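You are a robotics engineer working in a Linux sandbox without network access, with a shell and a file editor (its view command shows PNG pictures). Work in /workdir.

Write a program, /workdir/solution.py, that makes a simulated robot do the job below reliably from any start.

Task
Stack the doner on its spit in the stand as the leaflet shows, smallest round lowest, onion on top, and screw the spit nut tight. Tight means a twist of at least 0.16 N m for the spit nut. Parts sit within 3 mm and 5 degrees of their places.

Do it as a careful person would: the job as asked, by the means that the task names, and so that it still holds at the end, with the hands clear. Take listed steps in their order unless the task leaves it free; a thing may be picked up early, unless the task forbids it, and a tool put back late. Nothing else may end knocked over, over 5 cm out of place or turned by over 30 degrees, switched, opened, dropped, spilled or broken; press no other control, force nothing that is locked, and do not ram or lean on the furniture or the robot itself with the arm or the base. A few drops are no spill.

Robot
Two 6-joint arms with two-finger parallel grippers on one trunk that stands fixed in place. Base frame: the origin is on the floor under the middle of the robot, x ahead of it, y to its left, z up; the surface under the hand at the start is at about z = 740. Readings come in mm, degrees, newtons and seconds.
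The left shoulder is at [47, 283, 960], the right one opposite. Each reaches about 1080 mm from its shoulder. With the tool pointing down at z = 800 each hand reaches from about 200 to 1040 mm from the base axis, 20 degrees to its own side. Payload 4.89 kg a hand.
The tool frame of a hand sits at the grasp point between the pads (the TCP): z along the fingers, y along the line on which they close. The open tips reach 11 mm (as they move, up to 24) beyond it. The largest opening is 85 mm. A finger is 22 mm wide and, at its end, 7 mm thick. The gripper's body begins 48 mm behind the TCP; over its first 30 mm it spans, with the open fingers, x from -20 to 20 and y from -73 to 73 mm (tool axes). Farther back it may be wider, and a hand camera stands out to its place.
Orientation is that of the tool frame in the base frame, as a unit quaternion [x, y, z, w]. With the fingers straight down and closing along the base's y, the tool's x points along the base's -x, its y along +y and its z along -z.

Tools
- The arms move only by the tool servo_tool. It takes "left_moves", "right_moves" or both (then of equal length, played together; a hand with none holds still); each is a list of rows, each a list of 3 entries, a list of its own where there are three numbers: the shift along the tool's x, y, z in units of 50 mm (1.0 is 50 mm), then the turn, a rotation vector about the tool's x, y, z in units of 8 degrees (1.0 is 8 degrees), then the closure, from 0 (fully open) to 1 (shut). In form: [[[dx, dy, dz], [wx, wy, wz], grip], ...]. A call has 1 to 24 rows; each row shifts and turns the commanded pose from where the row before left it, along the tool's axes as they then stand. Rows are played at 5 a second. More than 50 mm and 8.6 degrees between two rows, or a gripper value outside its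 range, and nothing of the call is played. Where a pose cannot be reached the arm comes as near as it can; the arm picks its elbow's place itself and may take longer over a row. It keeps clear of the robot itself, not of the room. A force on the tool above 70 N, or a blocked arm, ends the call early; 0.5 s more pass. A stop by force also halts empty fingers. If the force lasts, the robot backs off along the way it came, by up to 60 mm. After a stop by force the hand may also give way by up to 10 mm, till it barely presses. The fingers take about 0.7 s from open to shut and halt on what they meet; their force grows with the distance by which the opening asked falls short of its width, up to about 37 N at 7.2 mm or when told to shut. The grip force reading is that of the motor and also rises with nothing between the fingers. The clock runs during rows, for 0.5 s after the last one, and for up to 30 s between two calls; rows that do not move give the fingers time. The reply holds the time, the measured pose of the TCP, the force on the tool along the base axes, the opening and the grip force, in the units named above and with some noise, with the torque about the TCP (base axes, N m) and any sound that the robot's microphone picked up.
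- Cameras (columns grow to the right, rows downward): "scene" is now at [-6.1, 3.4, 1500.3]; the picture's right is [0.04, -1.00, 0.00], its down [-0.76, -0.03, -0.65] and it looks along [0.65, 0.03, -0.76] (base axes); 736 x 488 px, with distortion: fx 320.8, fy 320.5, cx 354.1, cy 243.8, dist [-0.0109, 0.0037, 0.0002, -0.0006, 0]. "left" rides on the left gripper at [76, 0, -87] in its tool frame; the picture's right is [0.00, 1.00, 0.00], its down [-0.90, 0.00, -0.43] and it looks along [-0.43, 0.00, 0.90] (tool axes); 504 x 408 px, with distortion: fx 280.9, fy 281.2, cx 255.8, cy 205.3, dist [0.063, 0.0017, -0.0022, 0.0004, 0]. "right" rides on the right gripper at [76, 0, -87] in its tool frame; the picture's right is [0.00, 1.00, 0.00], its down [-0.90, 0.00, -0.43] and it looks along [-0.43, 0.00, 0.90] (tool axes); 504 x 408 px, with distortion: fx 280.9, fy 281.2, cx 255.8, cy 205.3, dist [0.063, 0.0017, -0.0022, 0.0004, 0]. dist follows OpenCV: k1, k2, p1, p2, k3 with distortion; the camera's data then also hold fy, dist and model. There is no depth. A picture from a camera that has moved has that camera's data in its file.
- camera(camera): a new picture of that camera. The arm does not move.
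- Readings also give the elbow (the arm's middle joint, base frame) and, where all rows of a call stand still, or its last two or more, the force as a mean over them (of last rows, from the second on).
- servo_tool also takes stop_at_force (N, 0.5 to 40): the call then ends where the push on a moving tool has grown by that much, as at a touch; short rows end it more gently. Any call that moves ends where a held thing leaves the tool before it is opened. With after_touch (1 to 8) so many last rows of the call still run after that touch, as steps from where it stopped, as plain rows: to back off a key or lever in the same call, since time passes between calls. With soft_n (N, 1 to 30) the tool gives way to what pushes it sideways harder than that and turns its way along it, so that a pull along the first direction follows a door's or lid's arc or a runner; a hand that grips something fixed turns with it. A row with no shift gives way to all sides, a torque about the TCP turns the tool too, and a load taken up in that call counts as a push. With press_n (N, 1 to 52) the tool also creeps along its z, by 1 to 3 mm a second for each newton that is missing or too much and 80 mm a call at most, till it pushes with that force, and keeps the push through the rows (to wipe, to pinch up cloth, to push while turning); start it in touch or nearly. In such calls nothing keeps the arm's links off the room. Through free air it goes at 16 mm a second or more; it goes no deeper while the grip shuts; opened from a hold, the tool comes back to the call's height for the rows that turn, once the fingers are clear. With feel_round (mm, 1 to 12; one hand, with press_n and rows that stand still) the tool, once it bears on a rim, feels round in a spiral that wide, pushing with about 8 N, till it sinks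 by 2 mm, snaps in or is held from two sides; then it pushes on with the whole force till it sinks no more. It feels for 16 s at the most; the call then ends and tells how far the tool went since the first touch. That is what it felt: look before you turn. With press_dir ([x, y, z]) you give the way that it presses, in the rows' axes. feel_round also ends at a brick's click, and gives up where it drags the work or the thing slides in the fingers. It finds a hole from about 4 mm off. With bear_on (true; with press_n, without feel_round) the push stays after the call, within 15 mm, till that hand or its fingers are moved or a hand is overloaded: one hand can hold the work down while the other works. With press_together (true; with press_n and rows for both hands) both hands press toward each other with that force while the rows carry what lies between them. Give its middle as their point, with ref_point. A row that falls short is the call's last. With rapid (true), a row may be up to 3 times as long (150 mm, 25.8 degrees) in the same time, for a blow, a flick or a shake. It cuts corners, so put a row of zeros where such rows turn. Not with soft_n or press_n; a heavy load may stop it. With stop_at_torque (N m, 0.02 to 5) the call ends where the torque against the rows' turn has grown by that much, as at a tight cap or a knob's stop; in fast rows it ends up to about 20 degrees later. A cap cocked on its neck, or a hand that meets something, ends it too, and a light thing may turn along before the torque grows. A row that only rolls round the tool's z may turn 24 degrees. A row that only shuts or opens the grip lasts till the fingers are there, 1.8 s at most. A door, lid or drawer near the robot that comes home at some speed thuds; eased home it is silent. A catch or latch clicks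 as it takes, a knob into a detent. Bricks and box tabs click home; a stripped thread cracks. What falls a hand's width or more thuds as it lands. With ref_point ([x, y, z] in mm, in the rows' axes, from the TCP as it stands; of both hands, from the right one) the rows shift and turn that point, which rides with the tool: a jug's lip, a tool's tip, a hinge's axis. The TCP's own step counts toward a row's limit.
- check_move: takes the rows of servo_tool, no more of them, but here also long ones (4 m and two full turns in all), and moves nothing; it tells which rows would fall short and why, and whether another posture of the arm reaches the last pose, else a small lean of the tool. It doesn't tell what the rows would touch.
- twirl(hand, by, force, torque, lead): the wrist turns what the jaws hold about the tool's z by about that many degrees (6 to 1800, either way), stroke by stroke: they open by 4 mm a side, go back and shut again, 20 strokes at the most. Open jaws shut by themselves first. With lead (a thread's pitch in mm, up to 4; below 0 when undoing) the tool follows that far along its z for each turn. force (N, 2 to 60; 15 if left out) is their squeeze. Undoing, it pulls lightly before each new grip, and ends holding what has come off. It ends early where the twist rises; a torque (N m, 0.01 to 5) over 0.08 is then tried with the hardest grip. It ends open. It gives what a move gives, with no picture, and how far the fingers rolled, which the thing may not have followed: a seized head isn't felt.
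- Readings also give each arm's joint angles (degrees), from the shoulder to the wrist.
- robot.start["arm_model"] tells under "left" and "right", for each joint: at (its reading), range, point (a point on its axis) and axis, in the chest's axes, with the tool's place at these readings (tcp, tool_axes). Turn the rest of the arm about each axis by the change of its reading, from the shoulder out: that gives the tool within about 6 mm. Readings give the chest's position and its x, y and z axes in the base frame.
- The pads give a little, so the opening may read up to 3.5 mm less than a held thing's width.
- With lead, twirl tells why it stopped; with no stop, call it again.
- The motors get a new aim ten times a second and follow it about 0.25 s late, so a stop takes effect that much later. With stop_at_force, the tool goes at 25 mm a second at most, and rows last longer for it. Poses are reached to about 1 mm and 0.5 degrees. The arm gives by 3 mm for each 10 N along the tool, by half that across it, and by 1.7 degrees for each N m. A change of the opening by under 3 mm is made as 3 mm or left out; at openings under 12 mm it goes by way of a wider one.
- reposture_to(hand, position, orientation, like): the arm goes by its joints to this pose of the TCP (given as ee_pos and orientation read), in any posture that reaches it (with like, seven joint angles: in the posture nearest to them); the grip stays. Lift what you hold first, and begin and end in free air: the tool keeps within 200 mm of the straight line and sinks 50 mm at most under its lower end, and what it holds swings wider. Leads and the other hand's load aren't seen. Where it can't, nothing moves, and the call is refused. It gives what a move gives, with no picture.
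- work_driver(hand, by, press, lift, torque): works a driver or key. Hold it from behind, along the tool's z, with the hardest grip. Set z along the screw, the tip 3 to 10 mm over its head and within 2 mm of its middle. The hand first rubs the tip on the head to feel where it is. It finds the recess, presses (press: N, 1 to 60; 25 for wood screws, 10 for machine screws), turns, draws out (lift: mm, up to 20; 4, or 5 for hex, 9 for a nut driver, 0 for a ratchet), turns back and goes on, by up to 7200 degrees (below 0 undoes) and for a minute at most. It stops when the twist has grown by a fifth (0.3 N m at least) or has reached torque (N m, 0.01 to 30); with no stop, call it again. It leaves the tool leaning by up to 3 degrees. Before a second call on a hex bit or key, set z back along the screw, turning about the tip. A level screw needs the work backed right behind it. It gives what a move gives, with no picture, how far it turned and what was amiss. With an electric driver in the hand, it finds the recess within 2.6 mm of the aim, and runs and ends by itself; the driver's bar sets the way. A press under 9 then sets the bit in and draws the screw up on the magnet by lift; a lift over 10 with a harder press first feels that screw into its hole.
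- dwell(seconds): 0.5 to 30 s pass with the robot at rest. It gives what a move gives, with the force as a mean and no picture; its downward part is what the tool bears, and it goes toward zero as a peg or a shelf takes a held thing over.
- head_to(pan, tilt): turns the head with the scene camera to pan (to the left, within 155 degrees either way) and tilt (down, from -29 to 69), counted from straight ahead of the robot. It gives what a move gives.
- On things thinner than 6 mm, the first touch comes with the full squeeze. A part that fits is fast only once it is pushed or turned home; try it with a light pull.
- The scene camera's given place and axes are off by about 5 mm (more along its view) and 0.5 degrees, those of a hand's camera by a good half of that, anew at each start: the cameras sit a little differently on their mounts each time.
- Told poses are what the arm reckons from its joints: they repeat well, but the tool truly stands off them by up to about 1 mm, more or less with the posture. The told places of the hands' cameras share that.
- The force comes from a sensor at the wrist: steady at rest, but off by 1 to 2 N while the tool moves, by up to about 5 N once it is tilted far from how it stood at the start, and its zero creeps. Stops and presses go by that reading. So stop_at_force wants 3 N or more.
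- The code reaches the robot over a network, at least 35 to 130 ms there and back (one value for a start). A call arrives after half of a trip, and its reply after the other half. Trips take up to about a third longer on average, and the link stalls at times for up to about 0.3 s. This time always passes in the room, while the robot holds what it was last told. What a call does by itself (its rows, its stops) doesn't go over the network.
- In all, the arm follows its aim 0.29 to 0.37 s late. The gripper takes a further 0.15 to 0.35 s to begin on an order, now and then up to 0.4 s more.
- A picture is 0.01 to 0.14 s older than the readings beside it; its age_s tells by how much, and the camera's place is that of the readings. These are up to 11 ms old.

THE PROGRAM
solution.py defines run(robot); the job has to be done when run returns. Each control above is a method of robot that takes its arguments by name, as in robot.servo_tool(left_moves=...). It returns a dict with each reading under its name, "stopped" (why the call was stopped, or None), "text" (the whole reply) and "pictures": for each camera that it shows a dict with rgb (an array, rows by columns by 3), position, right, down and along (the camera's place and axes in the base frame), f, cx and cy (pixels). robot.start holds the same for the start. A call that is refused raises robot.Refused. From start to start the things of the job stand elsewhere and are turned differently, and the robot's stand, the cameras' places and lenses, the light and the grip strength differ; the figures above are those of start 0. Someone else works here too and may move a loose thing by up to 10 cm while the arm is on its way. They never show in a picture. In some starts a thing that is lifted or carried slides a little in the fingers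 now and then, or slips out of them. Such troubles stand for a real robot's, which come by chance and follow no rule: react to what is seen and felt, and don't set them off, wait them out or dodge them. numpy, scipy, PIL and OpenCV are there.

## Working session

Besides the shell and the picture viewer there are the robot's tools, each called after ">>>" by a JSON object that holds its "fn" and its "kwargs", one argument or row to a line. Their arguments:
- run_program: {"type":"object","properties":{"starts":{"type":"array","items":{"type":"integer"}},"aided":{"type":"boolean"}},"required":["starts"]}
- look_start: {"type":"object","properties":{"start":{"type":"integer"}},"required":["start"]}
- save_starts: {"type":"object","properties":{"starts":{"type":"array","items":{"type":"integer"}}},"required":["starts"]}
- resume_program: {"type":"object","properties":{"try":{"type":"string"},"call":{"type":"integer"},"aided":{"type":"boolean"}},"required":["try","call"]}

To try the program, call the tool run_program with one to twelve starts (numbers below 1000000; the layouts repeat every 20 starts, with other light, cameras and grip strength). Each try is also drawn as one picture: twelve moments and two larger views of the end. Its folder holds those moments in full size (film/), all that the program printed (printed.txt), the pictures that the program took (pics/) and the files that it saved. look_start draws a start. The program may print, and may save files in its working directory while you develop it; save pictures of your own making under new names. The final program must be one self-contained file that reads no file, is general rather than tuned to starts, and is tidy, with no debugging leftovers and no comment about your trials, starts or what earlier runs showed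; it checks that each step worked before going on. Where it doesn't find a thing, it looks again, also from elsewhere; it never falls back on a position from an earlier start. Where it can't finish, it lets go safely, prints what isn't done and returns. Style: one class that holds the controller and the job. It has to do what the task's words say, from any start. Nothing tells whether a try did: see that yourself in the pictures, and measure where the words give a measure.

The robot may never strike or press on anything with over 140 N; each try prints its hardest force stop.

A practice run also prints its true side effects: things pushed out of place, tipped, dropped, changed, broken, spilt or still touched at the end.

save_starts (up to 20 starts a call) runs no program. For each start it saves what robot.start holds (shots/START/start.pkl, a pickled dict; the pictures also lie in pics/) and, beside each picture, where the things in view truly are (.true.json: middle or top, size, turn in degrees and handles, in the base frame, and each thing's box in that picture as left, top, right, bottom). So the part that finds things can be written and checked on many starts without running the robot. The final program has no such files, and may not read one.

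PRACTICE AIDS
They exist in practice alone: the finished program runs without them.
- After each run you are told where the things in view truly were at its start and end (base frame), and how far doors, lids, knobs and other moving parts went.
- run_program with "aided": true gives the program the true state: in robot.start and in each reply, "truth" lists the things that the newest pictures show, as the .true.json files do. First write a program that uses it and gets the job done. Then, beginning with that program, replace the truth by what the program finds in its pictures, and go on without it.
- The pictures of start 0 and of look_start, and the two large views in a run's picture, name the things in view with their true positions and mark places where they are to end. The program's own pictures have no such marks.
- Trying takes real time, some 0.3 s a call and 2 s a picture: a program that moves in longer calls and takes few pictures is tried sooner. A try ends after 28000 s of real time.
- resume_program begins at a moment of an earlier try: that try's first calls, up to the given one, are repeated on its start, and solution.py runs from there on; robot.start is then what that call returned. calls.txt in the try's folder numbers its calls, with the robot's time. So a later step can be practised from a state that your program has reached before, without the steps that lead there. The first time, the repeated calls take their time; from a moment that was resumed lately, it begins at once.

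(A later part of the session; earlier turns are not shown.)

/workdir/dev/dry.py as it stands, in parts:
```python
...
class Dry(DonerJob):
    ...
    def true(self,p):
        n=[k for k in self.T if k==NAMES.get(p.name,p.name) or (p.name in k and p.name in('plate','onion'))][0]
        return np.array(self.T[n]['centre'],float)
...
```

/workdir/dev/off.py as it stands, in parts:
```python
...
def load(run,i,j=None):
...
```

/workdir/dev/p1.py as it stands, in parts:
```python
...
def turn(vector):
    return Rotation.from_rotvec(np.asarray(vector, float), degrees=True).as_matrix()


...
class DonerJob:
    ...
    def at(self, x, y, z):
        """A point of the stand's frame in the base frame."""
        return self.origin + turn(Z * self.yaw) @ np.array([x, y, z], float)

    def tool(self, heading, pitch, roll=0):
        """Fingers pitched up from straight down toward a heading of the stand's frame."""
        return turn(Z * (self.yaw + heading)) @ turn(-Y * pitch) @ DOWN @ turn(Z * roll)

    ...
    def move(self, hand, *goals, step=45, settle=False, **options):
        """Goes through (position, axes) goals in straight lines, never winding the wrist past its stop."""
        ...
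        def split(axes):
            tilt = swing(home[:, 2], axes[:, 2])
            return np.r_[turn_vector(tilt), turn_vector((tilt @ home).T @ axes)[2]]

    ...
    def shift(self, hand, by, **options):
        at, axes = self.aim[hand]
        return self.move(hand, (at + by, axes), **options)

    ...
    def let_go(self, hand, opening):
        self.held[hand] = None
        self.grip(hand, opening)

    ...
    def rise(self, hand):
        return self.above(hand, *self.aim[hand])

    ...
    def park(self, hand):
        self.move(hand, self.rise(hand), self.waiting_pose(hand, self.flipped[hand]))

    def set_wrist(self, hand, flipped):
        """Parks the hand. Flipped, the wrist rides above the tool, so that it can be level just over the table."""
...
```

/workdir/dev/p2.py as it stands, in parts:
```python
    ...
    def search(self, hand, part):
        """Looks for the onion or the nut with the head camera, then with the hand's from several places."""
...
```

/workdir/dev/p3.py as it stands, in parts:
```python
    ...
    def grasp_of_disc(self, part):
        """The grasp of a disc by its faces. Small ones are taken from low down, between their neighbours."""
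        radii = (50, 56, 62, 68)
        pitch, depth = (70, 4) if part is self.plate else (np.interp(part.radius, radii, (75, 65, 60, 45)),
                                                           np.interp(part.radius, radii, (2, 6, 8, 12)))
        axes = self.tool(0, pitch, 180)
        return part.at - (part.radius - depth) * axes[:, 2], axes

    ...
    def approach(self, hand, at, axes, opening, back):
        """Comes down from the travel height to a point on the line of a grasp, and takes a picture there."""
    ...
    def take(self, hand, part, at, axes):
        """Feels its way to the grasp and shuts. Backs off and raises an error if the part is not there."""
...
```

```bash
cd /workdir/dev && cat p3.py; cat dbg.py build.sh sum.sh
```

```text
    # ------------------------------------------------------------------ taking things

    def obstacles(self, hand, part):
        """What a hand has to keep clear of as it reaches for the part, or sets it on the stack."""
        frame, (other_at, other_axes) = turn(Z * self.yaw), self.pose(OTHER[hand])
        found = self.fixtures + [(self.origin, frame, half) for half in ((STAND_HALF, STAND_HALF, STAND_TOP), (18, 18, SOCKET_TOP))]
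        found += [(other_at + other_axes @ at, other_axes, half) for at, half in (((0, 0, -135), (55, 155)), ((70, 0, -100), (32, 24, 25)))]
        if self.spit in self.done and not self.held[hand]:
            found.append((self.origin, frame, (9, SPIT_TIP)))
        found += [(other.at, other.axes, (other.radius, other.height / 2)) for other in self.parts[1:]
                  if other is not part and other.match and not (self.held[hand] and other in self.done)]
        x, y, _ = np.zeros(3) if self.held[hand] else (part.at - self.origin) @ frame
        foot = self.at(max(STAND_HALF, x + part.radius + 20), y, 0)
        for swivel in (-15, 15):
            easel = frame @ turn(Z * swivel) @ turn(Y * 27)
            found.append((foot + easel @ (50, 0, 150), easel, (50, 300, 150)))
        return found

    def clearance(self, hand, at, axes, width, obstacles, run):
        """The least gap between the arm and the obstacles as it comes in along the tool's axis from that far."""
        (slack, arm), far = (arm_at(hand, self.flipped[hand], point, axes) for point in (at, at - run * axes[:, 2]))
        if min(slack, far[0]) < 6:
            return -np.inf
        points = hand_points(width)
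        path = points[:, :3] @ axes.T + at - np.linspace(0, min(run, 150), 6)[:, None, None] * axes[:, 2]
        balls = np.r_[np.c_[path.reshape(-1, 3), np.tile(points[:, 3], 6)], arm, far[1]]
        return min((distance(balls[:, :3], obstacle) - balls[:, 3]).min() for obstacle in obstacles)

    def clearest(self, hand, part, width, choices):
        """Of (cost, position, axes, run) choices, the pose that best weighs its clearance against its cost."""
        obstacles, best = self.obstacles(hand, part), (-np.inf,)
        for cost, at, axes, run in sorted(choices, key=lambda choice: choice[0]):
            if best[0] >= 17 - cost:
                break
            gap = self.clearance(hand, at, axes, width, obstacles, run)
            score = min(gap, 12) + 0.2 * min(gap, 25) - cost
            if score > best[0]:
                best = (score, at, axes)
        if len(best) == 1:
            raise RuntimeError(f"the {hand} hand cannot reach with the {part.name}")
        return best[1:]

    def grasp_from_above(self, hand, part):
        """The grasp of the onion or the nut that keeps the hand clearest, leaning only as far as it has to."""
        top = self.at(0, 0, SPIT_TIP + 70)
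        least = next((t for t in (0, 10, 20) if self.slack(hand, top, self.tool(-SIDE[hand] * 30, t, 120)) > 12), 30)
        choices = []
        for tilt, roll in grid((30, 10), (150, 15)):
            if abs(tilt) < least:
                continue
            axes = self.tool(0, 0, roll) @ turn(Y * tilt)
            if part is self.nut:
                at = part.at + 4.5 * Z - 11 * axes[:, 2]
            else:
                at = part.at + (0.17 * abs(tilt) - 7) * Z - 16 * axes[:, 2]
            choices.append((0.2 * abs(tilt) + 0.01 * abs(roll), at, axes, (at[2] - TABLE - TRAVEL) / axes[2, 2]))
        return self.clearest(hand, part, part.width + 16, choices)

    def grasp_of_disc(self, part):
        """The grasp of a disc by its faces. Small ones are taken from low down, between their neighbours."""
        radii = (50, 56, 62, 68)
        pitch, depth = (70, 4) if part is self.plate else (np.interp(part.radius, radii, (75, 65, 60, 45)),
                                                           np.interp(part.radius, radii, (2, 6, 8, 12)))
        axes = self.tool(0, pitch, 180)
        return part.at - (part.radius - depth) * axes[:, 2], axes

    def grasp_of_spit(self):
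        """The grasp at the spit's middle, leaning so that the hand clears the table once the spit is upright."""
        along = self.spit.axes[:, 2]
        across = unit(np.cross(Z, along))
        forward = -(0.5 * along + 0.866 * np.cross(along, across))
        back = max(12, 30 - (self.spit.at[2] - TABLE) * 1.15)
        return self.spit.at - back * forward, np.c_[np.cross(across, forward), across, forward]

    def approach(self, hand, at, axes, opening, back):
        """Comes down from the travel height to a point on the line of a grasp, and takes a picture there."""
        near = at - back * axes[:, 2]
        if np.linalg.norm(self.aim[hand][0] - near) > 25:
            high = near - axes[:, 2] * (TABLE + TRAVEL - near[2]) / -axes[2, 2] if axes[2, 2] < -0.8 else near
            self.move(hand, self.rise(hand), (np.r_[high[:2], TABLE + TRAVEL], axes))
        self.opening[hand] = opening
        self.move(hand, (near, axes), settle=True)
        return self.look(hand)

    def take(self, hand, part, at, axes):
        """Feels its way to the grasp and shuts. Backs off and raises an error if the part is not there."""
        start = self.aim[hand][0]
        self.move(hand, (at - 55 * axes[:, 2], axes))
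        blocked = self.move(hand, (at, axes), stop_at_force=6)
        if not blocked or np.linalg.norm(self.pose(hand)[0] - at) < 3:
            opening = self.opening[hand]
            self.grip(hand, part.squeeze)
            if self.holds(hand) and abs(self.now[hand + "_width"] - part.width) < 5:
                at, axes = self.pose(hand)
                part.grasp = (axes.T @ (part.at - at)) * (1, 0, 1), axes.T @ part.axes
                self.held[hand] = part
                return
            self.grip(hand, opening)
        self.move(hand, (start, axes))
        raise InterruptedError(f"the {hand} hand did not get hold of the {part.name}")

    def pick_spit(self, hand):
        spit = next((found for found in map(self.spit_in, self.scene_views()) if found), None)
        if spit:
            self.move(hand, self.rise(hand), (np.r_[spit.at[:2], TABLE + TRAVEL], self.tool(0, 0)))
            above = self.look_at(hand, spit.at, 0, 0, 0, 300)
            spit = self.spit_in(above)
        if not spit:
            raise InterruptedError("the spit is not in sight")
        self.spit.at, self.spit.axes = spit.at, spit.axes
        near = self.approach(hand, *self.grasp_of_spit(), 40, 70)
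        other_way = placed(spit, spit.at, spit.axes @ turn(Y * 180))
        shares = [self.fit([above, near], guess, spit.axes, (3, 3, 3, 1, 2, 0)) for guess in (self.spit, other_way)]
        if shares[0] < max(0.6, shares[1]):
            raise InterruptedError("the spit does not lie as it seemed to")
        if not self.fixtures:
            foot, frame = np.r_[(self.spit.at - 11 * self.spit.axes[:, 2])[:2], TABLE], spit.axes @ turn(-X * 90)
            self.fixtures += [(foot + y * frame[:, 1], frame, half)
                              for y, half in ((0, (17, 90, 4)), (-78, (15, 7, 36)), (78, (15, 7, 36)))]
        self.take(hand, self.spit, *self.grasp_of_spit())
        self.shift(hand, 40 * Z, step=15)

    def pick_disc(self, hand, part):
        view = self.approach(hand, *self.grasp_of_disc(part), part.width + 9, 60)
        guess, frame = placed(part, part.at, part.axes, sunk=RACK_WALL), turn(Z * self.yaw)
        self.sweep([view], guess, frame, grid(0, (3, 0.75), 0, 0, 0, 0))
        if self.fit([view], guess, frame, (0 if part is self.plate else 1, 2, 0, 0.5, 0, 0)) < 0.35:
            raise InterruptedError(f"the {part.name} is not where it was")
        part.at = guess.at
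        self.take(hand, part, *self.grasp_of_disc(part))
        self.shift(hand, 35 * Z, step=10)

    def pick_loose(self, hand, part):
        if not part.match:
            self.search(hand, part)
        at, axes = self.grasp_from_above(hand, part)
        for back in (260, 80):
            before, view = part.at, self.approach(hand, at, axes, part.width + 16, back)
            if not self.spot(view, part) or (back < 100 and np.linalg.norm(part.at - before) > 10):
                part.match = 0
                raise InterruptedError(f"the {part.name} is not where it was")
            self.fit([view], part, np.eye(3), (2, 2, 0, 0, 0, 10 if part is self.nut else 0))
            at, axes = self.grasp_from_above(hand, part) if back > 100 else (at + part.at - before, axes)
        self.take(hand, part, at, axes)
        self.shift(hand, -40 * axes[:, 2], step=15)
        self.shift(hand, axes[:, 2] * (TABLE + TRAVEL - self.aim[hand][0][2]) / axes[2, 2], step=30)

    # ------------------------------------------------------------------ building

    def upright(self, hand, height, axes):
        """The pose nearest to these axes that holds the part upright on the spit's axis, its middle at a height."""
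        offset, part_axes = self.held[hand].grasp
        up = axes @ part_axes[:, 2]
        axes = swing(up * np.sign(up[2]), Z) @ axes
        return self.at(0, 0, height) - axes @ offset, axes

    def height_of(self, hand):
        at, axes = self.pose(hand)
        return (at + axes @ self.held[hand].grasp[0])[2] - TABLE

    def push_on(self, hand):
        self.rest(hand, 2)
        return np.array(self.now[hand + "_contact_force"])

    def lower(self, hand, axes, mouth, goal, enough, force):
        """Lowers the held part from the height at which it starts to engage till it meets something. If it jams
        on the way, it follows the sideways push; if it lands on the mouth, it is measured again."""
        for nudge in ((0, 0), (0, 0), (1, 0), (-1, 0), (0, 1), (0, -1), (1.5, 1.5), (-1.5, -1.5)):
            self.move(hand, self.upright(hand, mouth + 22, axes), step=20, settle=True)
            self.measure_grasp(hand)
            at, axes = self.upright(hand, mouth + 6, axes)
            self.move(hand, (at + 1.5 * np.r_[nudge, 0], axes), settle=True)
            for _ in range(5):
                self.shift(hand, Z * (goal - self.height_of(hand)), stop_at_force=force)
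                if self.height_of(hand) < enough:
                    return
                if self.height_of(hand) > mouth - 3:
                    break
                push = self.push_on(hand)
                self.shift(hand, 8 * Z)
                push = (push - self.push_on(hand)) * (1, 1, 0)
                self.shift(hand, unit(push) * min(1.5, 0.6 * np.linalg.norm(push)))
            self.shift(hand, Z * (mouth + 6 - self.height_of(hand)), step=8)
        raise RuntimeError(f"the {self.held[hand].name} does not go into its place")

    def install_spit(self):
        hand, axes, middle = "right", self.tool(0, 60), SPIT_LENGTH / 2
        self.pick_spit(hand)
        self.move(hand, (np.r_[self.aim[hand][0][:2], TABLE + 230], self.aim[hand][1]), step=30)
        self.move(hand, self.upright(hand, SOCKET_TOP + middle + 65, axes), step=25)
        self.watch("left", SOCKET_TOP + 70)
        self.lower(hand, axes, SOCKET_TOP + middle, SOCKET_FLOOR + middle - 5, SOCKET_FLOOR + middle + 3, 8)
        self.let_go(hand, 40)
        self.shift(hand, -70 * self.aim[hand][1][:, 2], settle=True)
        return self.sits_on_stack(self.spit, self.seat(self.spit))

    def install_disc(self, part):
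        hand = "left" if (part.at - self.origin) @ turn(Z * self.yaw)[:, 1] > 0 else "right"
        seat, mouth = self.seat(part), SPIT_TIP + part.height / 2
        self.watch(OTHER[hand])
        self.pick_disc(hand, part)
        at, axes = self.clearest(hand, part, part.width + 10, [
            (0.05 * abs(heading - 30) + 0.4 * fall, *self.upright(hand, seat + fall, self.tool(-SIDE[hand] * heading, 90, 90)), 80)
            for heading in range(-10, 55, 5) for fall in (10, 20, 30, 40)])
        release = (at + axes @ part.grasp[0])[2] - TABLE
        self.move(hand, self.rise(hand), step=25)
        at, axes = self.upright(hand, mouth + 40, axes)
        self.move(hand, (at - 110 * axes[:, 2], axes), (at, axes), step=25)
        self.lower(hand, axes, mouth, release - 2, release + 8, 6)
        self.shift(hand, 7 * Z)
        self.let_go(hand, part.width + 10)
        self.shift(hand, -50 * axes[:, 2], step=8)
        self.shift(hand, -30 * axes[:, 2], settle=True)
        sits = self.sits_on_stack(part, seat)
        self.move(hand, self.rise(hand))
        return sits

    def set_on_top(self, part, seat, force):
        """Takes the onion or the nut with the right hand and sets it over the spit's tip."""
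        hand, mouth = "right", SPIT_TIP + part.height / 2
        if self.flipped[hand]:
            self.set_wrist(hand, False)
        self.pick_loose(hand, part)
        leaning = swing(self.aim[hand][1].T @ Z, -Z)
        choices = [(roll, *self.upright(hand, mouth + 35, self.tool(0, 0, roll) @ leaning)) for roll in range(-150, 151, 15)]
        _, axes = self.clearest(hand, part, part.width + 18, [
            (0.02 * abs(roll + 120) - 0.2 * min(self.slack(hand, at, axes), 25), at, axes, 0) for roll, at, axes in choices])
        self.move(hand, self.upright(hand, mouth + 35, axes), step=30)
        self.watch("left")
        self.lower(hand, axes, mouth, seat - 4, seat + 2, force)
        self.let_go(hand, part.width + 18)
        self.shift(hand, 35 * Z, settle=True)
        sits = self.sits_on_stack(part, seat)
        for hand in SIDE:
            self.park(hand)
        return sits

    def spin(self, hand, angle, step, lead=0.0, **options):
        """Turns the hand about its own axis, following a thread of that lead."""
        count = int(abs(angle) / step - 1e-6) + 1
        return self.play(hand, [(Z * lead * angle / 360 / count, Z * angle / count)] * count, **options)

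    def twist(self, hand):
        self.rest(hand, 2)
        return self.now[hand + "_wrist_torque"][2]

    def wound(self, hand):
        """The angle of the wrist's last joint, counted the way the nut tightens."""
        return -SIDE[hand] * self.now[hand + "_joint angles"][6]

    def wind(self, hand, angle):
        self.spin(hand, angle - self.wound(hand), 24)

    def screw_nut(self):
        """Runs the nut down in strokes and tightens it in small steps. Gives the twist that it then takes."""
        over, axes, twist = self.at(0, 0, NUT_ON_TIP + 38), self.tool(0, 0), 0.0
        slacks = {hand: arm_at(hand, False, over, axes)[0] for hand in SIDE}
        hand = "right" if slacks["right"] > min(12, slacks["left"]) else "left"
        self.set_wrist(hand, False)
        self.opening[hand] = self.nut.width + 18
        self.travel(hand, over, axes)
        self.shift(hand, -22.5 * Z, stop_at_force=5)
        for stroke in range(14):
            self.wind(hand, -160)
            self.grip(hand, 0)
            if not self.holds(hand):
                break
            slack = self.twist(hand)
            if stroke < 7:
                seated = self.spin(hand, 300, 24, THREAD_PITCH, stop_at_torque=0.1)
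            else:
                seated = self.spin(hand, 240, 7, THREAD_PITCH, stop_at_torque=0.06)
            twist = abs(self.twist(hand) - slack)
            while (seated or twist > 0.1) and twist < TWIST and self.wound(hand) < 160:
                self.spin(hand, 4, 4)
                twist = abs(self.twist(hand) - slack)
            self.grip(hand, self.nut.width + 18)
            if twist >= TWIST:
                break
        self.grip(hand, self.nut.width + 18)
        self.shift(hand, Z * (over - self.aim[hand][0])[2])
        self.wind(hand, 0)
        return twist

    def install(self, part):
        """One try at a part. Tells whether it then sits in its place."""
        if part is self.spit:
            return self.install_spit()
        if part is self.onion:
            return self.set_on_top(part, self.seat(part), 5)
        if part is self.nut:
            return self.set_on_top(part, NUT_ON_TIP, 4) and self.screw_nut() >= TWIST
        return self.install_disc(part)

    # ------------------------------------------------------------------ the job

    def prepare(self):
        self.find_stand()
        self.park("right")
        self.set_wrist("left", True)
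        left = self.calibrate("left", [(0, 45, 180, 340), (0, 45, 180, 170), (0, 40, 100, 200), (0, 40, 100, 340),
                                       (0, 40, 260, 340), (0, 40, 260, 200), (-35, 55, 180, 260)])
        right = self.calibrate("right", [(0, 0, 0, 340), (0, 0, 0, 170), (0, 10, 100, 180), (0, 10, 100, 340),
                                         (30, 25, 0, 260), (0, 10, -100, 340), (0, 10, -100, 180)])
        x, y, self.yaw = (left + right) / 2
        self.origin = np.array([x, y, TABLE])
        view = self.look("scene")
        for part in (self.onion, self.nut):
            self.spot(view, part)

    def retreat(self, hand):
        if self.aim[hand][0][2] < TABLE + TRAVEL - 5:
            self.shift(hand, -40 * self.aim[hand][1][:, 2], step=15)
        self.park(hand)

    def build(self):
        self.prepare()
        for part in self.parts:
            if part is self.plate:
                self.park("left")
                self.set_wrist("right", True)
                self.survey_racks()
            for _ in range(5):
                try:
                    if self.install(part):
                        break
                    raise RuntimeError(f"the {part.name} does not sit in its place")
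                except InterruptedError as trouble:
                    print(f"{trouble}; trying again")
                    for hand in SIDE:
                        self.retreat(hand)
            else:
                raise RuntimeError(f"the {part.name} could not be put in its place")
            self.done.append(part)

    def run(self):
        try:
            self.build()
        except (RuntimeError, self.robot.Refused) as trouble:
            print(f"stopping: {trouble}")
        for hand in SIDE:
            self.retreat(hand)
        missing = [part.name for part in self.parts if part not in self.done]
        print("not done: " + ", ".join(missing) if missing else "the doner is stacked and the nut is tight")


def run(robot):
    DonerJob(robot).run()


# ---------------------------------------------------------------- development harness
CHEAT = False
import pickle, time, sys, traceback
np.set_printoptions(precision=2, suppress=True, linewidth=200)


class Debug(DonerJob):
    count = 0
    truth = {}

    def say(self, *a):
        print(f"[{self.now['time_s']:6.1f} {time.time() - self.t0:5.0f}]", *a, flush=True)

    def look(self, camera):
        reply = self.robot.camera(camera=camera)
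        view = self.make_view(camera, reply["pictures"][camera])
        self.truth = {t["name"]: t for t in reply.get("truth", [])}
        self.count += 1
        view.id, view.drawn = self.count, 0
        shot = {k: v for k, v in reply["pictures"][camera].items() if k != "rgb"}
        cv2.imwrite(f"v{view.id:03d}.png", np.ascontiguousarray(reply["pictures"][camera]["rgb"][..., ::-1]))
        pickle.dump(dict(camera=camera, shot=shot, now={k: v for k, v in self.now.items() if k != "pictures"}, mount=self.mount,
                         white=self.white, origin=self.origin, yaw=self.yaw, truth=self.truth,
                         parts=[(p.at, p.axes, p.grasp, p.match) for p in self.parts], done=len(self.done)), open(f"v{view.id:03d}.pkl", "wb"))
        return view

    def fit(self, views, part, frame, freedom):
        before = part.at
        share = super().fit(views, part, frame, freedom)
        who = sys._getframe(1).f_code.co_name
        if who not in ("find_rounds", "stand_in"):
            true = [t for n, t in self.truth.items() if part.name in n and not (part.name == "spit" and n != "doner spit")]
            self.say(" fit", who, part.name, [v.id for v in views], f"{share:.2f}", part.at, "by", part.at - before, "axis", part.axes[:, 2],
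                     *(("err", part.at - true[0]["centre"], "tilt", true[0].get("tilt")) if true else ()))
            ims = []
            for v in views:
                im = cv2.resize(np.clip(v.rgb[..., ::-1], 0, 255).astype(np.uint8), None, fx=2, fy=2, interpolation=cv2.INTER_CUBIC)
                for q in self.outline(v, part, True)[1][::2]:
                    cv2.circle(im, tuple(int(n) for n in np.rint(q * 2 + .5)), 1, (0, 255, 255), -1)
                ims.append(im)
            cv2.imwrite(f"f{max(v.id for v in views):03d}_{who}.jpg", np.hstack(ims))
        return share

    def play(self, hand, rows, **options):
        try:
            return super().play(hand, rows, **options)
        finally:
            n = self.now
            if n["stopped"] or options or (n[hand + "_finger_force"] > 2 and len(rows) > 1):
                self.say("  ", hand, sys._getframe(3).f_code.co_name, n[hand + "_ee_pos"], "F", n[hand + "_contact_force"], "T", n[hand + "_wrist_torque"], "w", n[hand + "_width"], n[hand + "_finger_force"], (n["stopped"] or "")[:110])
            if "ound" in n["text"].replace("round", "") or "thud" in n["text"]:
                self.say("SOUND", n["text"][-200:].replace("\n", " "))

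    def move(self, hand, *goals, **options):
        try:
            return super().move(hand, *goals, **options)
        except RuntimeError:
            self.say("MOVE FAILED", sys._getframe(1).f_code.co_name, sys._getframe(2).f_code.co_name, goals[-1][0], self.now[hand + "_ee_pos"], self.now[hand + "_joint angles"], self.now["text"][-300:])
            raise

    def measure_grasp(self, hand):
        part = self.held[hand]; old = part.grasp
        out = super().measure_grasp(hand)
        self.say(" grasp", part.name, old[0], "->", part.grasp[0], "turn", turn_vector(part.grasp[1] @ old[1].T))
        true = [t for n, t in self.truth.items() if part.name in n and not (part.name == "spit" and n != "doner spit")]
        if true and CHEAT:
            at, axes = self.pose(hand)
            err = part.at - true[0]["centre"]
            if np.linalg.norm(err[:2]) > 1.5:
                part.grasp = axes.T @ (np.array(true[0]["centre"]) - at), part.grasp[1]
                self.say(" CHEAT", err)
        return out

    def twist(self, hand):
        t = super().twist(hand)
        self.say("   twist", t, self.now[hand + "_contact_force"], self.wound(hand))
        return t

    def solve_mount(self, hand, views):
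        out = super().solve_mount(hand, views)
        self.say("mount", hand, len(views), out, self.mount[hand])
        return out

    def install(self, part):
        self.say("=====", part.name, part.at, round(part.match, 2))
        return super().install(part)


def run(robot):
    job = Debug(robot)
    job.t0 = time.time()
    try:
        job.run()
    except Exception:
        traceback.print_exc(file=sys.stdout)
    job.say("end")
    print(" " * 2500 + "|")
#!/bin/bash
cd /workdir/dev
if [ "$1" = final ]; then cat p1.py p2.py p3.py > ../solution.py; else cat p1.py p2.py p3.py dbg.py > ../solution.py; fi
python3 -m py_compile ../solution.py && wc -l ../solution.py
#!/bin/bash
for d in /workdir/runs/$1_start*; do echo "== ${d##*/}"; grep -a "stopping\|MOVE FAILED\|trying again\|SOUND\|Error\|left the tool\|DROP" $d/printed.txt | cut -c1-${2:-170} | head -${3:-8};  grep -a " twist [-0-9]" $d/printed.txt | tail -1; done
```

```bash
cd /workdir/dev && cat off.py dry.py t13.py; ls /workdir /workdir/runs | head -120; df -h /workdir | tail -1
```

```text
import pickle,json,glob,time,sys,os
exec(open('/workdir/dev/p1.py').read()+open('/workdir/dev/p2.py').read()+open('/workdir/dev/p3.py').read())
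np.set_printoptions(precision=2, suppress=True, linewidth=200)
def job(start): return DonerJob(SimpleNamespace(start=start))
def truth(s):
    T={}
    for c in ('scene','left','right'):
        for t in json.load(open(f'/workdir/shots/{s}/pics/000_{c}.true.json'))['things']: T[t['name']]=t
    d=np.subtract(T['medium chicken round']['centre'],T['small chicken round']['centre']); yaw=np.degrees(np.arctan2(-d[0],d[1]))
    return T,np.array(T['doner spit']['centre'])+turn(Z*yaw)@[180,9.5,-28],yaw
def old(j,f,cam,w=85):
    d=pickle.load(open(f,'rb')); p=d['pic']; now=dict(j.now)
    for h in SIDE: now[h+'_ee_pos']=[0,0,3000]
    if cam!='scene':
        C=np.array([p['right'],p['down'],p['along']]).T; Ct=np.array([[0,1,0],[-.903,0,-.4295],[-.4295,0,.903]]).T
        R=Rotation.from_matrix(C@Ct.T); now[cam+'_orientation']=R.as_quat(); now[cam+'_ee_pos']=np.array(p['position'])-R.as_matrix()@CAMERA_AT; now[cam+'_width']=w
    j.now=now; return j.make_view(cam,p)
def overlay(j,view,parts=(),sc=1):
    im=np.clip(view.rgb[...,::-1],0,255).astype(np.uint8); im[view.hidden>0,0]=110
    im=cv2.resize(im,None,fx=sc,fy=sc,interpolation=cv2.INTER_CUBIC)
    for p in parts:
        for q in j.outline(view,p,True)[1][::2]: cv2.circle(im,tuple(np.rint((q+.5)*sc-.5).astype(int)),1 if sc>1.4 else 0,(0,255,255),-1)
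    return im
def sheet(ims,cols,out='/workdir/v/a.png'):
    h=max(i.shape[0] for i in ims);w=max(i.shape[1] for i in ims)
    W=np.zeros((h*((len(ims)+cols-1)//cols),w*cols,3),np.uint8)
    for k,i in enumerate(ims): W[(k//cols)*h:(k//cols)*h+i.shape[0],(k%cols)*w:(k%cols)*w+i.shape[1]]=i
    cv2.imwrite(out,W)
def load(run,i,j=None):
    d=pickle.load(open(f'/workdir/runs/{run}/v{i:03d}.pkl','rb'))
    if j is None:
        j=job(d['now']); j.mount,j.white,j.origin,j.yaw=d['mount'],d['white'],d['origin'],d['yaw']; j.balanced=set(j.mount)
        for p,(a,x,g,m) in zip(j.parts,d['parts']): p.at,p.axes,p.grasp,p.match=a,x,g,m
        j.done=j.parts[:d['done']]
    j.now=d['now']; v=j.make_view(d['camera'],dict(d['shot'],rgb=cv2.imread(f'/workdir/runs/{run}/v{i:03d}.png')[...,::-1])); v.truth=d['truth']; v.now=d['now']
    return j,v
from off import *
import collections
NAMES={'spit':'doner spit','nut':'spit nut'}
class Dry(DonerJob):
    def setup(self,s):
        self.T,self.o,self.y=truth(s); self.log=collections.defaultdict(lambda:[999,999]); self.stage=''
        self.P={h:self.pose0(h) for h in SIDE}; self.cur=None
    def pose0(self,h): return DonerJob.pose(self,h)
    def pose(self,h): return self.aim[h] if hasattr(self,'aim') else DonerJob.pose(self,h)
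    def true(self,p):
        n=[k for k in self.T if k==NAMES.get(p.name,p.name) or (p.name in k and p.name in('plate','onion'))][0]
        return np.array(self.T[n]['centre'],float)
    def play(self,hand,rows,**o):
        who=[sys._getframe(i).f_code.co_name for i in range(1,6)]; who=[w for w in who if w not in('move','shift','rest','grip','travel')][0]
        at,axes=self.aim[hand]; p=self.cur or self.spit
        obs=self.obstacles(hand,p)[:-2]+[(self.origin-500*Z,np.eye(3),(2000,2000,500))]
        for shift,spin in rows:
            at,axes=at+axes@shift,axes@turn(spin)
            sl,arm=arm_at(hand,self.flipped[hand],at,axes); pts=hand_points(round(self.opening[hand] if not self.held[hand] else self.held[hand].width))
            B=np.r_[np.c_[pts[:,:3]@axes.T+at,pts[:,3]],arm]
            gap=min((distance(B[:,:3],ob)-B[:,3]).min() for ob in obs)
            k=(p.name,who,hand); self.log[k]=[min(self.log[k][0],sl),min(self.log[k][1],gap)]
        self.aim[hand]=(at,axes); self.now=dict(self.now); self.now[hand+'_width']=self.opening[hand]; return False
    def set_wrist(self,hand,flipped):
        self.park(hand); self.flipped[hand]=flipped; self.aim[hand]=self.waiting_pose(hand,flipped)
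    def look(self,c): return None
    def find_stand(self): self.origin,self.yaw=self.o,self.y
    def stand_in(self,v): return SimpleNamespace(at=self.o,axes=turn(Z*self.y))
    def solve_mount(self,h,v): return np.r_[self.o[:2],self.y]
    def spot(self,v,p): p.at=self.true(p); p.match=1; return True
    def scene_views(self): yield None
    def spit_in(self,v): return placed(self.spit,self.true(self.spit),turn(Z*self.y)@turn(X*90))
    def fit(self,*a): return .9
    def sweep(self,*a): return .9
    def find_rounds(self,v):
        for p in [self.plate]+self.rounds: p.at,p.axes,p.match=self.true(p),turn(Z*self.y)@turn(X*90),1
    def find_plate(self,v): pass
    def take(self,hand,part,at,axes):
        self.move(hand,(at-55*axes[:,2],axes)); self.move(hand,(at,axes)); part.grasp=(axes.T@(part.at-at))*(1,0,1),axes.T@part.axes; self.held[hand]=part
    def measure_grasp(self,h): pass
    def lower(self,hand,axes,mouth,goal,enough,force):
        self.notes.append(f"{self.held[hand].name[:1]} h{np.degrees(np.arctan2(axes[1,2],axes[0,2]))-self.yaw:.0f} t{lean(-axes[:,2]):.0f} +{goal-self.seat(self.held[hand]):.0f}")
        self.move(hand,self.upright(hand,mouth+22,axes)); self.move(hand,self.upright(hand,goal,axes))
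    def sits_on_stack(self,p,h): p.at,p.axes=self.at(0,0,h),np.eye(3); return True
    def screw_nut(self):
        over, axes = self.at(0, 0, NUT_ON_TIP + 38), self.tool(0, 0)
        slacks = {hand: arm_at(hand, False, over, axes)[0] for hand in SIDE}
        hand = "right" if slacks["right"] > min(12, slacks["left"]) else "left"
        self.set_wrist(hand, False); self.travel(hand, over, axes); self.notes.append(f'screw {hand} {slacks[hand]:.0f}'); return 1
    def install(self,p): self.cur=p; return super().install(p)
def one(s):
    j=Dry(SimpleNamespace(start=pickle.load(open(f'/workdir/shots/{s}/start.pkl','rb')),Refused=KeyError)); j.setup(s); j.notes=[]
    j.run()
    return f"{s} {j.o[:2].round()} {j.y:.0f} "+'|'.join(j.notes[1:])+''.join(f"\n     {k} slack {v[0]:.0f} gap {v[1]:.0f}" for k,v in j.log.items() if v[0]<4 or (v[1]<4 and not(k[1] in('take','pick_disc','pick_spit','let_go','install_disc') and v[1]>-2)))
if __name__=='__main__':
    from multiprocessing import Pool
    print('\n'.join(Pool(2).map(one,[int(a) for a in sys.argv[1:]] or range(20))))
from off import *
ims=[]
for s in (20,29,31,37):
    j,v=load(f'013_start{s}',18)
    xs,ys=np.arange(-120,-480,-1.0),np.arange(-400,401,20.0)
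    P=np.array([[j.at(x,y,0) for x in xs] for y in ys]); px=j.project(v,P)
    g=j.sample(j.mask(v,'green'),px); h=j.sample(v.hidden,px,1)
    out=[]
    for y,a,b in zip(ys,g,h):
        k=np.flatnonzero(a)
        if len(k)>20 and k[-1]+20<len(xs) and not b[k[-1]-10:k[-1]+20].any(): out.append((y,xs[k[-1]]))
    out=np.array(out); print(s,j.origin.round(),round(j.yaw,1),np.polyfit(out[:,0],out[:,1],1),out[:,1])
/workdir:
__pycache__
dev
pics
runs
shots
solution.py
start0
tab.py
v

/workdir/runs:
002_start1
003_start3
004_start3
005_start3
006_start3
007_start3
008_start3
009_start3
010_start3
011_start19
011_start3
011_start8
012_start0
012_start1
012_start10
012_start11
012_start14
012_start17
012_start19
012_start5
012_start8
012_start9
013_start20
013_start22
013_start24
013_start26
013_start27
013_start28
013_start29
013_start30
013_start31
013_start34
013_start37
013_start38
/dev/vda        252G  2.7G   79G   4% /
```

```bash
cd /workdir && ls shots/0 shots/0/pics; python3 -c "
import json
for t in json.load(open('shots/0/pics/000_scene.true.json')) if True else []: print(t)
" | cut -c1-420
```

```text
shots/0:
pics
start.pkl

shots/0/pics:
000_left.json
000_left.png
000_left.true.json
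000_right.json
000_right.png
000_right.true.json
000_scene.json
000_scene.png
000_scene.true.json
time_s
things
```

```bash
cd /workdir; python3 -c "
import json
for t in json.load(open('shots/0/pics/000_scene.true.json'))['things']: print(t)
" | cut -c1-330; for s in 20 22 30 31; do echo == $s; grep -a -n "slipped\|left the tool\|stopping\|SOUND" runs/013_start$s/printed.txt | cut -c1-260 | head -5; done
```

```text
{'name': 'doner spit', 'centre': [517.0, -25.0, 768.0], 'size': [36.0, 36.0, 234.0], 'yaw': 86.0, 'tilt': 90, 'foot_top_z': [750.0, 786.0], 'box': [330, 266, 415, 279]}
{'name': 'spit plate', 'centre': [680.0, 157.0, 795.0], 'size': [100.0, 100.0, 4.0], 'yaw': -4.0, 'tilt': 90, 'foot_top_z': [736.0, 854.0], 'box': [308, 207, 316, 240]}
{'name': 'small lamb round', 'centre': [689.0, 281.0, 789.0], 'size': [88.0, 88.0, 22.0], 'yaw': -4.0, 'tilt': 90, 'foot_top_z': [737.0, 841.0], 'box': [265, 208, 281, 236]}
{'name': 'small chicken round', 'centre': [644.0, -350.0, 795.0], 'size': [100.0, 100.0, 22.0], 'yaw': -4.0, 'tilt': 90, 'foot_top_z': [736.0, 854.0], 'box': [475, 219, 493, 252]}
{'name': 'medium lamb round', 'centre': [653.0, -226.0, 801.0], 'size': [112.0, 112.0, 22.0], 'yaw': -4.0, 'tilt': 90, 'foot_top_z': [735.0, 867.0], 'box': [434, 213, 448, 250]}
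{'name': 'medium chicken round', 'centre': [694.0, 343.0, 807.0], 'size': [124.0, 124.0, 22.0], 'yaw': -4.0, 'tilt': 90, 'foot_top_z': [734.0, 880.0], 'box': [241, 197, 262, 237]}
{'name': 'large lamb round', 'centre': [685.0, 219.0, 813.0], 'size': [136.0, 136.0, 22.0], 'yaw': -4.0, 'tilt': 90, 'foot_top_z': [733.0, 893.0], 'box': [282, 196, 300, 240]}
{'name': 'large chicken round', 'centre': [648.0, -288.0, 819.0], 'size': [148.0, 148.0, 22.0], 'yaw': -4.0, 'tilt': 90, 'foot_top_z': [732.0, 906.0], 'box': [454, 203, 475, 254]}
{'name': 'cored onion half', 'centre': [494.0, -298.0, 753.0], 'size': [54.0, 54.0, 26.0], 'yaw': 0.0, 'tilt': 0, 'foot_top_z': [740.0, 766.0], 'box': [462, 277, 482, 297]}
{'name': 'spit nut', 'centre': [683.0, -137.0, 754.0], 'size': [42.0, 42.0, 28.0], 'yaw': -92.0, 'tilt': 0, 'foot_top_z': [740.0, 767.0], 'box': [400, 227, 415, 240]}
{'name': 'leaflet', 'centre': [909.0, -159.0, 873.0], 'size': [420.0, 193.0, 265.0], 'yaw': -82.0, 'tilt': 0, 'foot_top_z': [740.0, 1005.0], 'box': [347, 109, 480, 213]}
== 20
89:[ 318.2   467]    left install_disc [646.5, 221.4, 1039.4] F [2.7, -3.7, -0.4] T [0.37, 0.2, 0.36] w 12.4 0.1 stopped in row 7 (left hand): the held thing left the tool; the commanded pose is now the measured one
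90:[ 318.2   467] SOUND xes: [[1.0, 0.0, 0.0], [0.0, 1.0, 0.0], [0.0, 0.0, 1.0]] head pan, tilt: [-3.2, 47.4] heard: thud stopped in row 7 (left hand): the held thing left the tool; the commanded pose is now the measured one
91:the large lamb round slipped out of the fingers; trying again
108:stopping: the large lamb round could not be put in its place
== 22
126:[ 460.4   766]    right shift [562.1, -317.7, 809.4] F [0.6, -0.1, 0.2] T [0.02, 0.08, 0.01] w 0.0 20.2 stopped in row 3 (right hand): the held thing left the tool; the commanded pose is now the measured one
127:the nut slipped out of the fingers; trying again
178:stopping: the nut does not go into its place
== 30
118:stopping: the right hand cannot reach with the nut
== 31
164:stopping: the nut does not go into its place
```

View /workdir/start0/pics/000_scene.png

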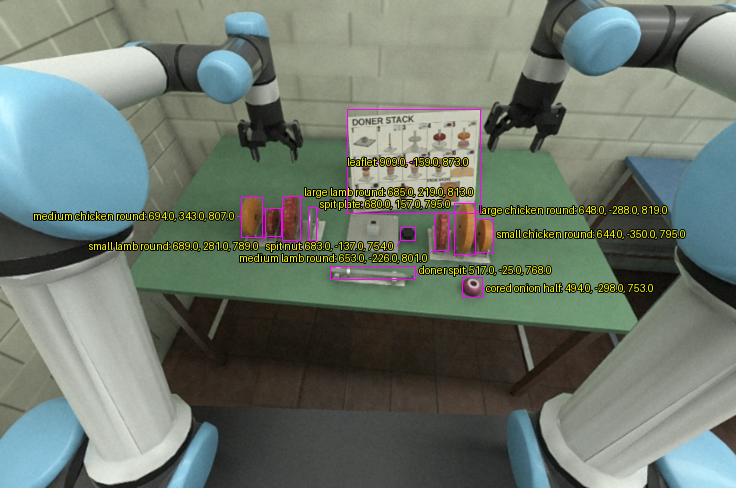

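```bash
cd /workdir/runs && for d in 011_* 012_* 013_*; do grep -a -B1 -A0 "left the tool" $d/printed.txt | grep -av SOUND | grep -a "left the tool" | cut -c1-110 | sed "s/^/$d /"; grep -a "slipped" $d/printed.txt | head -3; done; echo; for d in 013_*; do echo $d $(grep -a " grasp " $d/printed.txt | awk '{print}' | python3 -c "
import sys,re
import numpy as np
o=[]
for l in sys.stdin:
    m=re.search(r'grasp (.*?) \[(.*?)\] -> \[(.*?)\] turn \[(.*?)\]',l)
    a,b,t=[np.array(m.group(i).split(),float) for i in (2,3,4)]
    if np.linalg.norm(a-b)>3.5 or np.linalg.norm(t)>4: o.append(f'{m.group(1)[:8]} {np.round(b-a,1)} {np.linalg.norm(t):.0f}deg')
print('; '.join(o))
"); done | cut -c1-330
```

```text
012_start1 [ 301.8   382]    left install_disc [640.3, 197.6, 1037.4] F [0.3, 1.2, -1.6] T [-0.12, -0.09, -0.22] w 0.0 19
the large lamb round slipped out of the fingers; trying again
012_start19 [ 296.6   362]    left install_disc [591.1, 403.9, 1028.8] F [-0.1, -0.4, -0.5] T [-0.04, 0.01, 0.02] w 0.0 32
the medium chicken round slipped out of the fingers; trying again
013_start20 [ 318.2   467]    left install_disc [646.5, 221.4, 1039.4] F [2.7, -3.7, -0.4] T [0.37, 0.2, 0.36] w 12.4 0.1 
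the large lamb round slipped out of the fingers; trying again
013_start22 [ 460.4   766]    right shift [562.1, -317.7, 809.4] F [0.6, -0.1, 0.2] T [0.02, 0.08, 0.01] w 0.0 20.2 stoppe
the nut slipped out of the fingers; trying again
013_start24 [ 286.8   406]    left install_disc [653.0, 338.3, 987.6] F [-0.8, 1.0, -0.7] T [-0.06, -0.17, -0.12] w 11.7 0
the medium chicken round slipped out of the fingers; trying again
013_start29 [ 286.6   396]    left install_disc [647.6, 447.8, 956.6] F [-1.1, 0.4, -1.2] T [0.08, -0.26, 0.02] w 14.5 0.0
013_start29 [ 423.6   684]    right shift [681.6, -80.9, 987.0] F [0.4, -0.2, -0.7] T [0.05, 0.06, 0.0] w 47.5 0.0 stopped
the medium chicken round slipped out of the fingers; trying again
the onion slipped out of the fingers; trying again
013_start34 [ 269.9   391]    left install_disc [717.5, 162.2, 1040.7] F [-1.1, -2.8, -1.1] T [0.15, -0.31, 0.28] w 13.3 0
013_start34 [ 288.3   412]    left install_disc [720.0, 162.6, 927.1] F [-1.0, -2.6, -0.7] T [0.14, -0.26, 0.24] w 14.8 0.
the medium chicken round slipped out of the fingers; trying again
the medium chicken round slipped out of the fingers; trying again

013_start20 small la [-12.5 0.4 1.4] 0deg; small la [-12.7 -0.5 8.8] 0deg; small ch [-4.9 -0.4 0.4] 0deg
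013_start22 spit [ 2.9 -0. 2.4] 1deg; medium l [-0.5 -0.3 6.7] 0deg; nut [ 3.5 -0.3 -2.9] 24deg; nut [-0.1 -0.1 -3.5] 17deg; nut [-1.3 -0.3 0.6] 5deg; nut [ 0.5 0.1 -2.3] 11deg; nut [-0.4 -0.3 0.6] 5deg
013_start24
013_start26 plate [ 2.4 -0.4 -1.2] 4deg; small la [-18.8 -0.4 5.6] 1deg; small ch [-3.6 -0.6 -0.2] 0deg
013_start27 onion [ 0.2 -0.2 0.9] 13deg
013_start28 plate [ 3.4 0.1 -1.7] 3deg
013_start29 small ch [-13.5 -0.3 -3.6] 0deg; small ch [-16.6 0.2 11. ] 0deg; medium c [ 0.5 -0.1 4. ] 0deg; large ch [-3.5 -0.4 0.9] 1deg
013_start30 small ch [-19.3 -0.2 1.7] 1deg
013_start31 nut [ 0.2 0.2 -0.1] 7deg
013_start34
013_start37 plate [ 1.3 -0.4 -1.7] 4deg
013_start38 plate [ 2.6 -0.2 -3. ] 1deg
```

```bash
cd /workdir/runs && for d in 013_start34 013_start29 013_start24 012_start19; do echo == $d; grep -a -B3 "left the tool" $d/printed.txt | grep -av "SOUND\|^--" | cut -c1-150 | head -9; done; grep -a -A12 "===== large chicken" 013_start34/printed.txt | cut -c1-150 | head -9; ls 013_start34 | grep -v "^[vf][0-9]"
```

```text
== 013_start34
[ 260.5   378]  fit pick_disc medium chicken round [46] 1.00 [765.34 158.59 807.  ] by [-0.16 -0.71  0.  ] axis [-0.08 -1.   -0.  ] err [ 2.34 -2.41  
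[ 264.3   381]    left take [718.0, 161.9, 833.5] F [-1.5, -2.1, -0.2] T [0.11, -0.22, 0.21] w 32.0 0.0 
[ 267.9   387]    left shift [717.3, 162.3, 868.9] F [-1.1, -3.0, -3.3] T [0.18, -0.14, 0.29] w 20.7 16.3 
[ 269.9   391]    left install_disc [717.5, 162.2, 1040.7] F [-1.1, -2.8, -1.1] T [0.15, -0.31, 0.28] w 13.3 0.0 stopped in row 7 (left hand): the hel
[ 279.6   400]  fit pick_disc medium chicken round [47] 0.92 [766.12 159.09 807.  ] by [ 0.66 -0.99  0.  ] axis [-0.08 -1.   -0.  ] err [ 0.12 -1.91 -
[ 283.4   404]    left take [720.2, 162.4, 834.0] F [-1.5, -3.0, -0.9] T [0.15, -0.3, 0.32] w 30.8 0.0 
[ 287.2   410]    left shift [720.1, 162.9, 869.6] F [-1.2, -2.7, -1.7] T [0.15, -0.37, 0.24] w 20.7 16.8 
[ 288.3   412]    left install_disc [720.0, 162.6, 927.1] F [-1.0, -2.6, -0.7] T [0.14, -0.26, 0.24] w 14.8 0.0 stopped in row 3 (left hand): the held
== 013_start29
[ 277.6   386]  fit pick_disc medium chicken round [48] 1.00 [695.23 451.61 807.  ] by [-0.21 -0.87  0.  ] axis [ 0.08 -1.   -0.01] err [ 1.23 -0.39  
[ 281.6   389]    left take [647.5, 447.9, 834.1] F [-0.8, 0.2, -1.5] T [0.1, -0.29, 0.08] w 31.5 0.0 
[ 285.3   394]    left shift [647.8, 448.0, 869.0] F [-0.5, 0.5, -4.8] T [0.08, -0.23, 0.03] w 20.5 29.3 
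[ 286.6   396]    left install_disc [647.6, 447.8, 956.6] F [-1.1, 0.4, -1.2] T [0.08, -0.26, 0.02] w 14.5 0.0 stopped in row 4 (left hand): the held 
[ 413.3   672]  fit pick_loose onion [65] 0.89 [678.28 -39.05 753.  ] by [-0.35  0.02  0.  ] axis [0. 0. 1.] err [ 0.28 -0.05  0.  ] tilt 0
[ 417.3   675]    right take [678.5, -41.5, 763.2] F [0.4, -0.5, 0.2] T [0.07, 0.06, 0.01] w 70.5 0.0 
[ 421.6   681]    right shift [679.2, -48.4, 802.7] F [0.2, -0.4, -0.7] T [0.06, 0.04, -0.02] w 50.5 8.7 
[ 423.6   684]    right shift [681.6, -80.9, 987.0] F [0.4, -0.2, -0.7] T [0.05, 0.06, 0.0] w 47.5 0.0 stopped in row 8 (right hand): the held thing l
== 013_start24
[ 276.6   394]  fit pick_disc medium chicken round [46] 1.00 [699.13 333.08 807.  ] by [-0.33 -0.27  0.  ] axis [-0.11 -0.99 -0.  ] err [-0.87 -0.92  
[ 280.6   398]    left take [652.9, 338.2, 833.6] F [-0.7, 1.1, -0.3] T [-0.09, -0.09, -0.16] w 31.6 0.1 
[ 285.2   404]    left shift [652.4, 338.0, 869.3] F [-0.9, 0.8, -3.3] T [-0.07, -0.02, -0.12] w 20.3 24.1 
[ 286.8   406]    left install_disc [653.0, 338.3, 987.6] F [-0.8, 1.0, -0.7] T [-0.06, -0.17, -0.12] w 11.7 0.1 stopped in row 5 (left hand): the hel
== 012_start19
[ 286.6   352]  fit pick_disc medium chicken round [50] 1.00 [638.23 401.61 807.  ] by [-0.13 -0.66  0.  ] axis [-0.03 -1.   -0.  ] err [ 0.23 -0.39  
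[ 290.8   355]    left take [592.0, 402.9, 834.3] F [0.1, -0.7, 0.4] T [-0.04, 0.12, 0.06] w 31.6 0.0 
[ 294.6   359]    left shift [591.6, 403.1, 869.4] F [0.7, -0.4, -3.1] T [-0.06, 0.19, 0.02] w 20.4 39.7 
[ 296.6   362]    left install_disc [591.1, 403.9, 1028.8] F [-0.1, -0.4, -0.5] T [-0.04, 0.01, 0.02] w 0.0 32.5 stopped in row 7 (left hand): the hel
[ 359.4   578] ===== large chicken round [ 713.66 -469.46  819.  ] 0.99
[ 367.0   585]  fit pick_disc large chicken round [58] 1.00 [ 713.55 -469.41  819.  ] by [-0.11  0.06  0.  ] axis [-0.08 -1.   -0.  ] err [ 0.55 -0.41
[ 370.8   589]    right take [670.1, -465.7, 862.8] F [-1.7, 3.6, -2.1] T [-0.43, -0.4, -0.34] w 32.0 0.0 
[ 375.1   597]    right shift [670.2, -465.9, 897.5] F [-2.2, 3.4, -6.5] T [-0.39, -0.34, -0.32] w 20.7 20.2 
[ 376.9   601]    right install_disc [669.6, -465.7, 1040.3] F [-1.5, 3.5, -6.6] T [-0.41, -0.28, -0.34] w 20.7 20.2 
[ 381.4   610]    right install_disc [709.2, -237.4, 1032.9] F [-5.8, 6.1, -9.3] T [0.18, -0.5, -1.14] w 20.7 20.3 
[ 382.6   613]    right lower [709.1, -238.1, 1015.1] F [-5.2, 6.8, -8.5] T [0.13, -0.38, -1.19] w 20.7 19.5 
[ 382.6   614]  fit measure_grasp large chicken round [59, 60] 0.93 [ 766.09 -212.18 1015.39] by [-0.8  -0.13  0.04] axis [-0.02 -0.01  1.  ] err [ 1.
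[ 382.6   614]  grasp large chicken round [ 0.08  0.   61.88] -> [-1.19  0.04 62.6 ] turn [-0.75 -1.55 -0.07]
calls.txt
film
film.png
pics
printed.txt
solution.py
```

```bash
cd /workdir/runs && head -3 013_start24/calls.txt | cut -c1-200; awk '{print}' 013_start24/calls.txt | grep -n "27[0-9]\.\|28[0-9]\.\|26[6-9]\." | cut -c1-110 | head -30; grep -a "=====" 013_start24/printed.txt | cut -c1-100
```

```text
1 0.1 s camera
2 2.6 s servo_tool
3 4.1 s servo_tool
155:155 266.7 s servo_tool
156:156 266.8 s camera
157:157 267.0 s camera
158:158 268.6 s servo_tool
159:159 272.2 s servo_tool
160:160 274.8 s servo_tool
161:161 276.6 s servo_tool
162:162 276.7 s camera
163:163 277.7 s servo_tool
164:164 280.6 s servo_tool
165:165 282.7 s servo_tool
166:166 283.7 s servo_tool
167:167 285.2 s servo_tool
168:168 286.8 s servo_tool
169:169 288.2 s servo_tool
170:170 289.5 s servo_tool
[  59.3    64] ===== spit [0. 0. 0.] 0.0
[ 112.7   124] ===== plate [679.06 148.74 795.  ] 0.95
[ 151.8   176] ===== small lamb round [692.01 272.6  789.  ] 0.98
[ 189.5   240] ===== small chicken round [ 626.33 -357.59  795.  ] 0.99
[ 231.9   307] ===== medium lamb round [ 639.68 -233.65  801.  ] 1.0
[ 268.6   384] ===== medium chicken round [699.46 333.35 807.  ] 0.98
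[ 292.2   412] ===== medium chicken round [699.13 333.08 807.  ] 0.98
[ 328.6   486] ===== large lamb round [685.91 210.36 813.  ] 0.99
[ 363.1   579] ===== large chicken round [ 633.13 -295.68  819.  ] 0.98
[ 399.1   669] ===== onion [ 622.41 -166.49  753.  ] 0.75
[ 443.5   737] ===== nut [ 502.99 -261.55  753.7 ] 0.72
```

```bash
cd /workdir/dev && cat > m3.py <<'EOF'

np.set_printoptions(precision=2, suppress=True, linewidth=200)
class T(DonerJob):
    n = 0
    def tr(self, name, cam="scene"):
        r = self.robot.camera(camera=cam)
        self.n += 1
        cv2.imwrite(f"t{self.n:02d}.png", np.ascontiguousarray(r["pictures"][cam]["rgb"][..., ::-1]))
        t = [t for t in r["truth"] if name in t["name"]]
        if t: print("   truth", t[0]["centre"], t[0]["tilt"], t[0]["yaw"])
        return t[0] if t else None
    def st(self, h, *a):
        n = self.now
        print(*a, n["time_s"], n[h + "_ee_pos"], "F", n[h + "_contact_force"], "w", n[h + "_width"], n[h + "_finger_force"], (n["stopped"] or "")[:60], flush=True)

def run(robot):
    j = T(robot)
    tt = {t["name"]: t for t in robot.start["truth"]}
    d = np.subtract(tt["medium chicken round"]["centre"], tt["small chicken round"]["centre"]); j.yaw = np.degrees(np.arctan2(-d[0], d[1]))
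    j.origin = np.array(tt["doner spit"]["centre"]) + turn(Z * j.yaw) @ [180, 9.5, -28]
    h = "left"
    j.park("right"); j.set_wrist(h, True)
    for part, nm, y in ((j.rounds[4], "large lamb", 330), (j.plate, "plate", 190)):
        part.at, part.axes = np.array(tt[[k for k in tt if nm in k][0]]["centre"], float), turn(Z * j.yaw) @ turn(X * 90)
        j.approach(h, *j.grasp_of_disc(part), part.width + 9, 60)
        j.take(h, part, *j.grasp_of_disc(part))
        j.move(h, j.rise(h), step=25)
        ax = j.tool(-10, 72, 90)
        j.move(h, (j.at(-175, y, 200) - ax @ part.grasp[0], ax))
        j.move(h, (j.at(-175, y, 50) - ax @ part.grasp[0], ax), stop_at_force=6)
        j.let_go(h, part.width + 14)
        j.shift(h, -50 * ax[:, 2], step=10)
    j.set_wrist(h, False)
    j.tr("large lamb"); j.tr("plate")
    print("READY")
EOF
cat p1.py p2.py p3.py m3.py > ../solution.py
```

```text
(no output)
```

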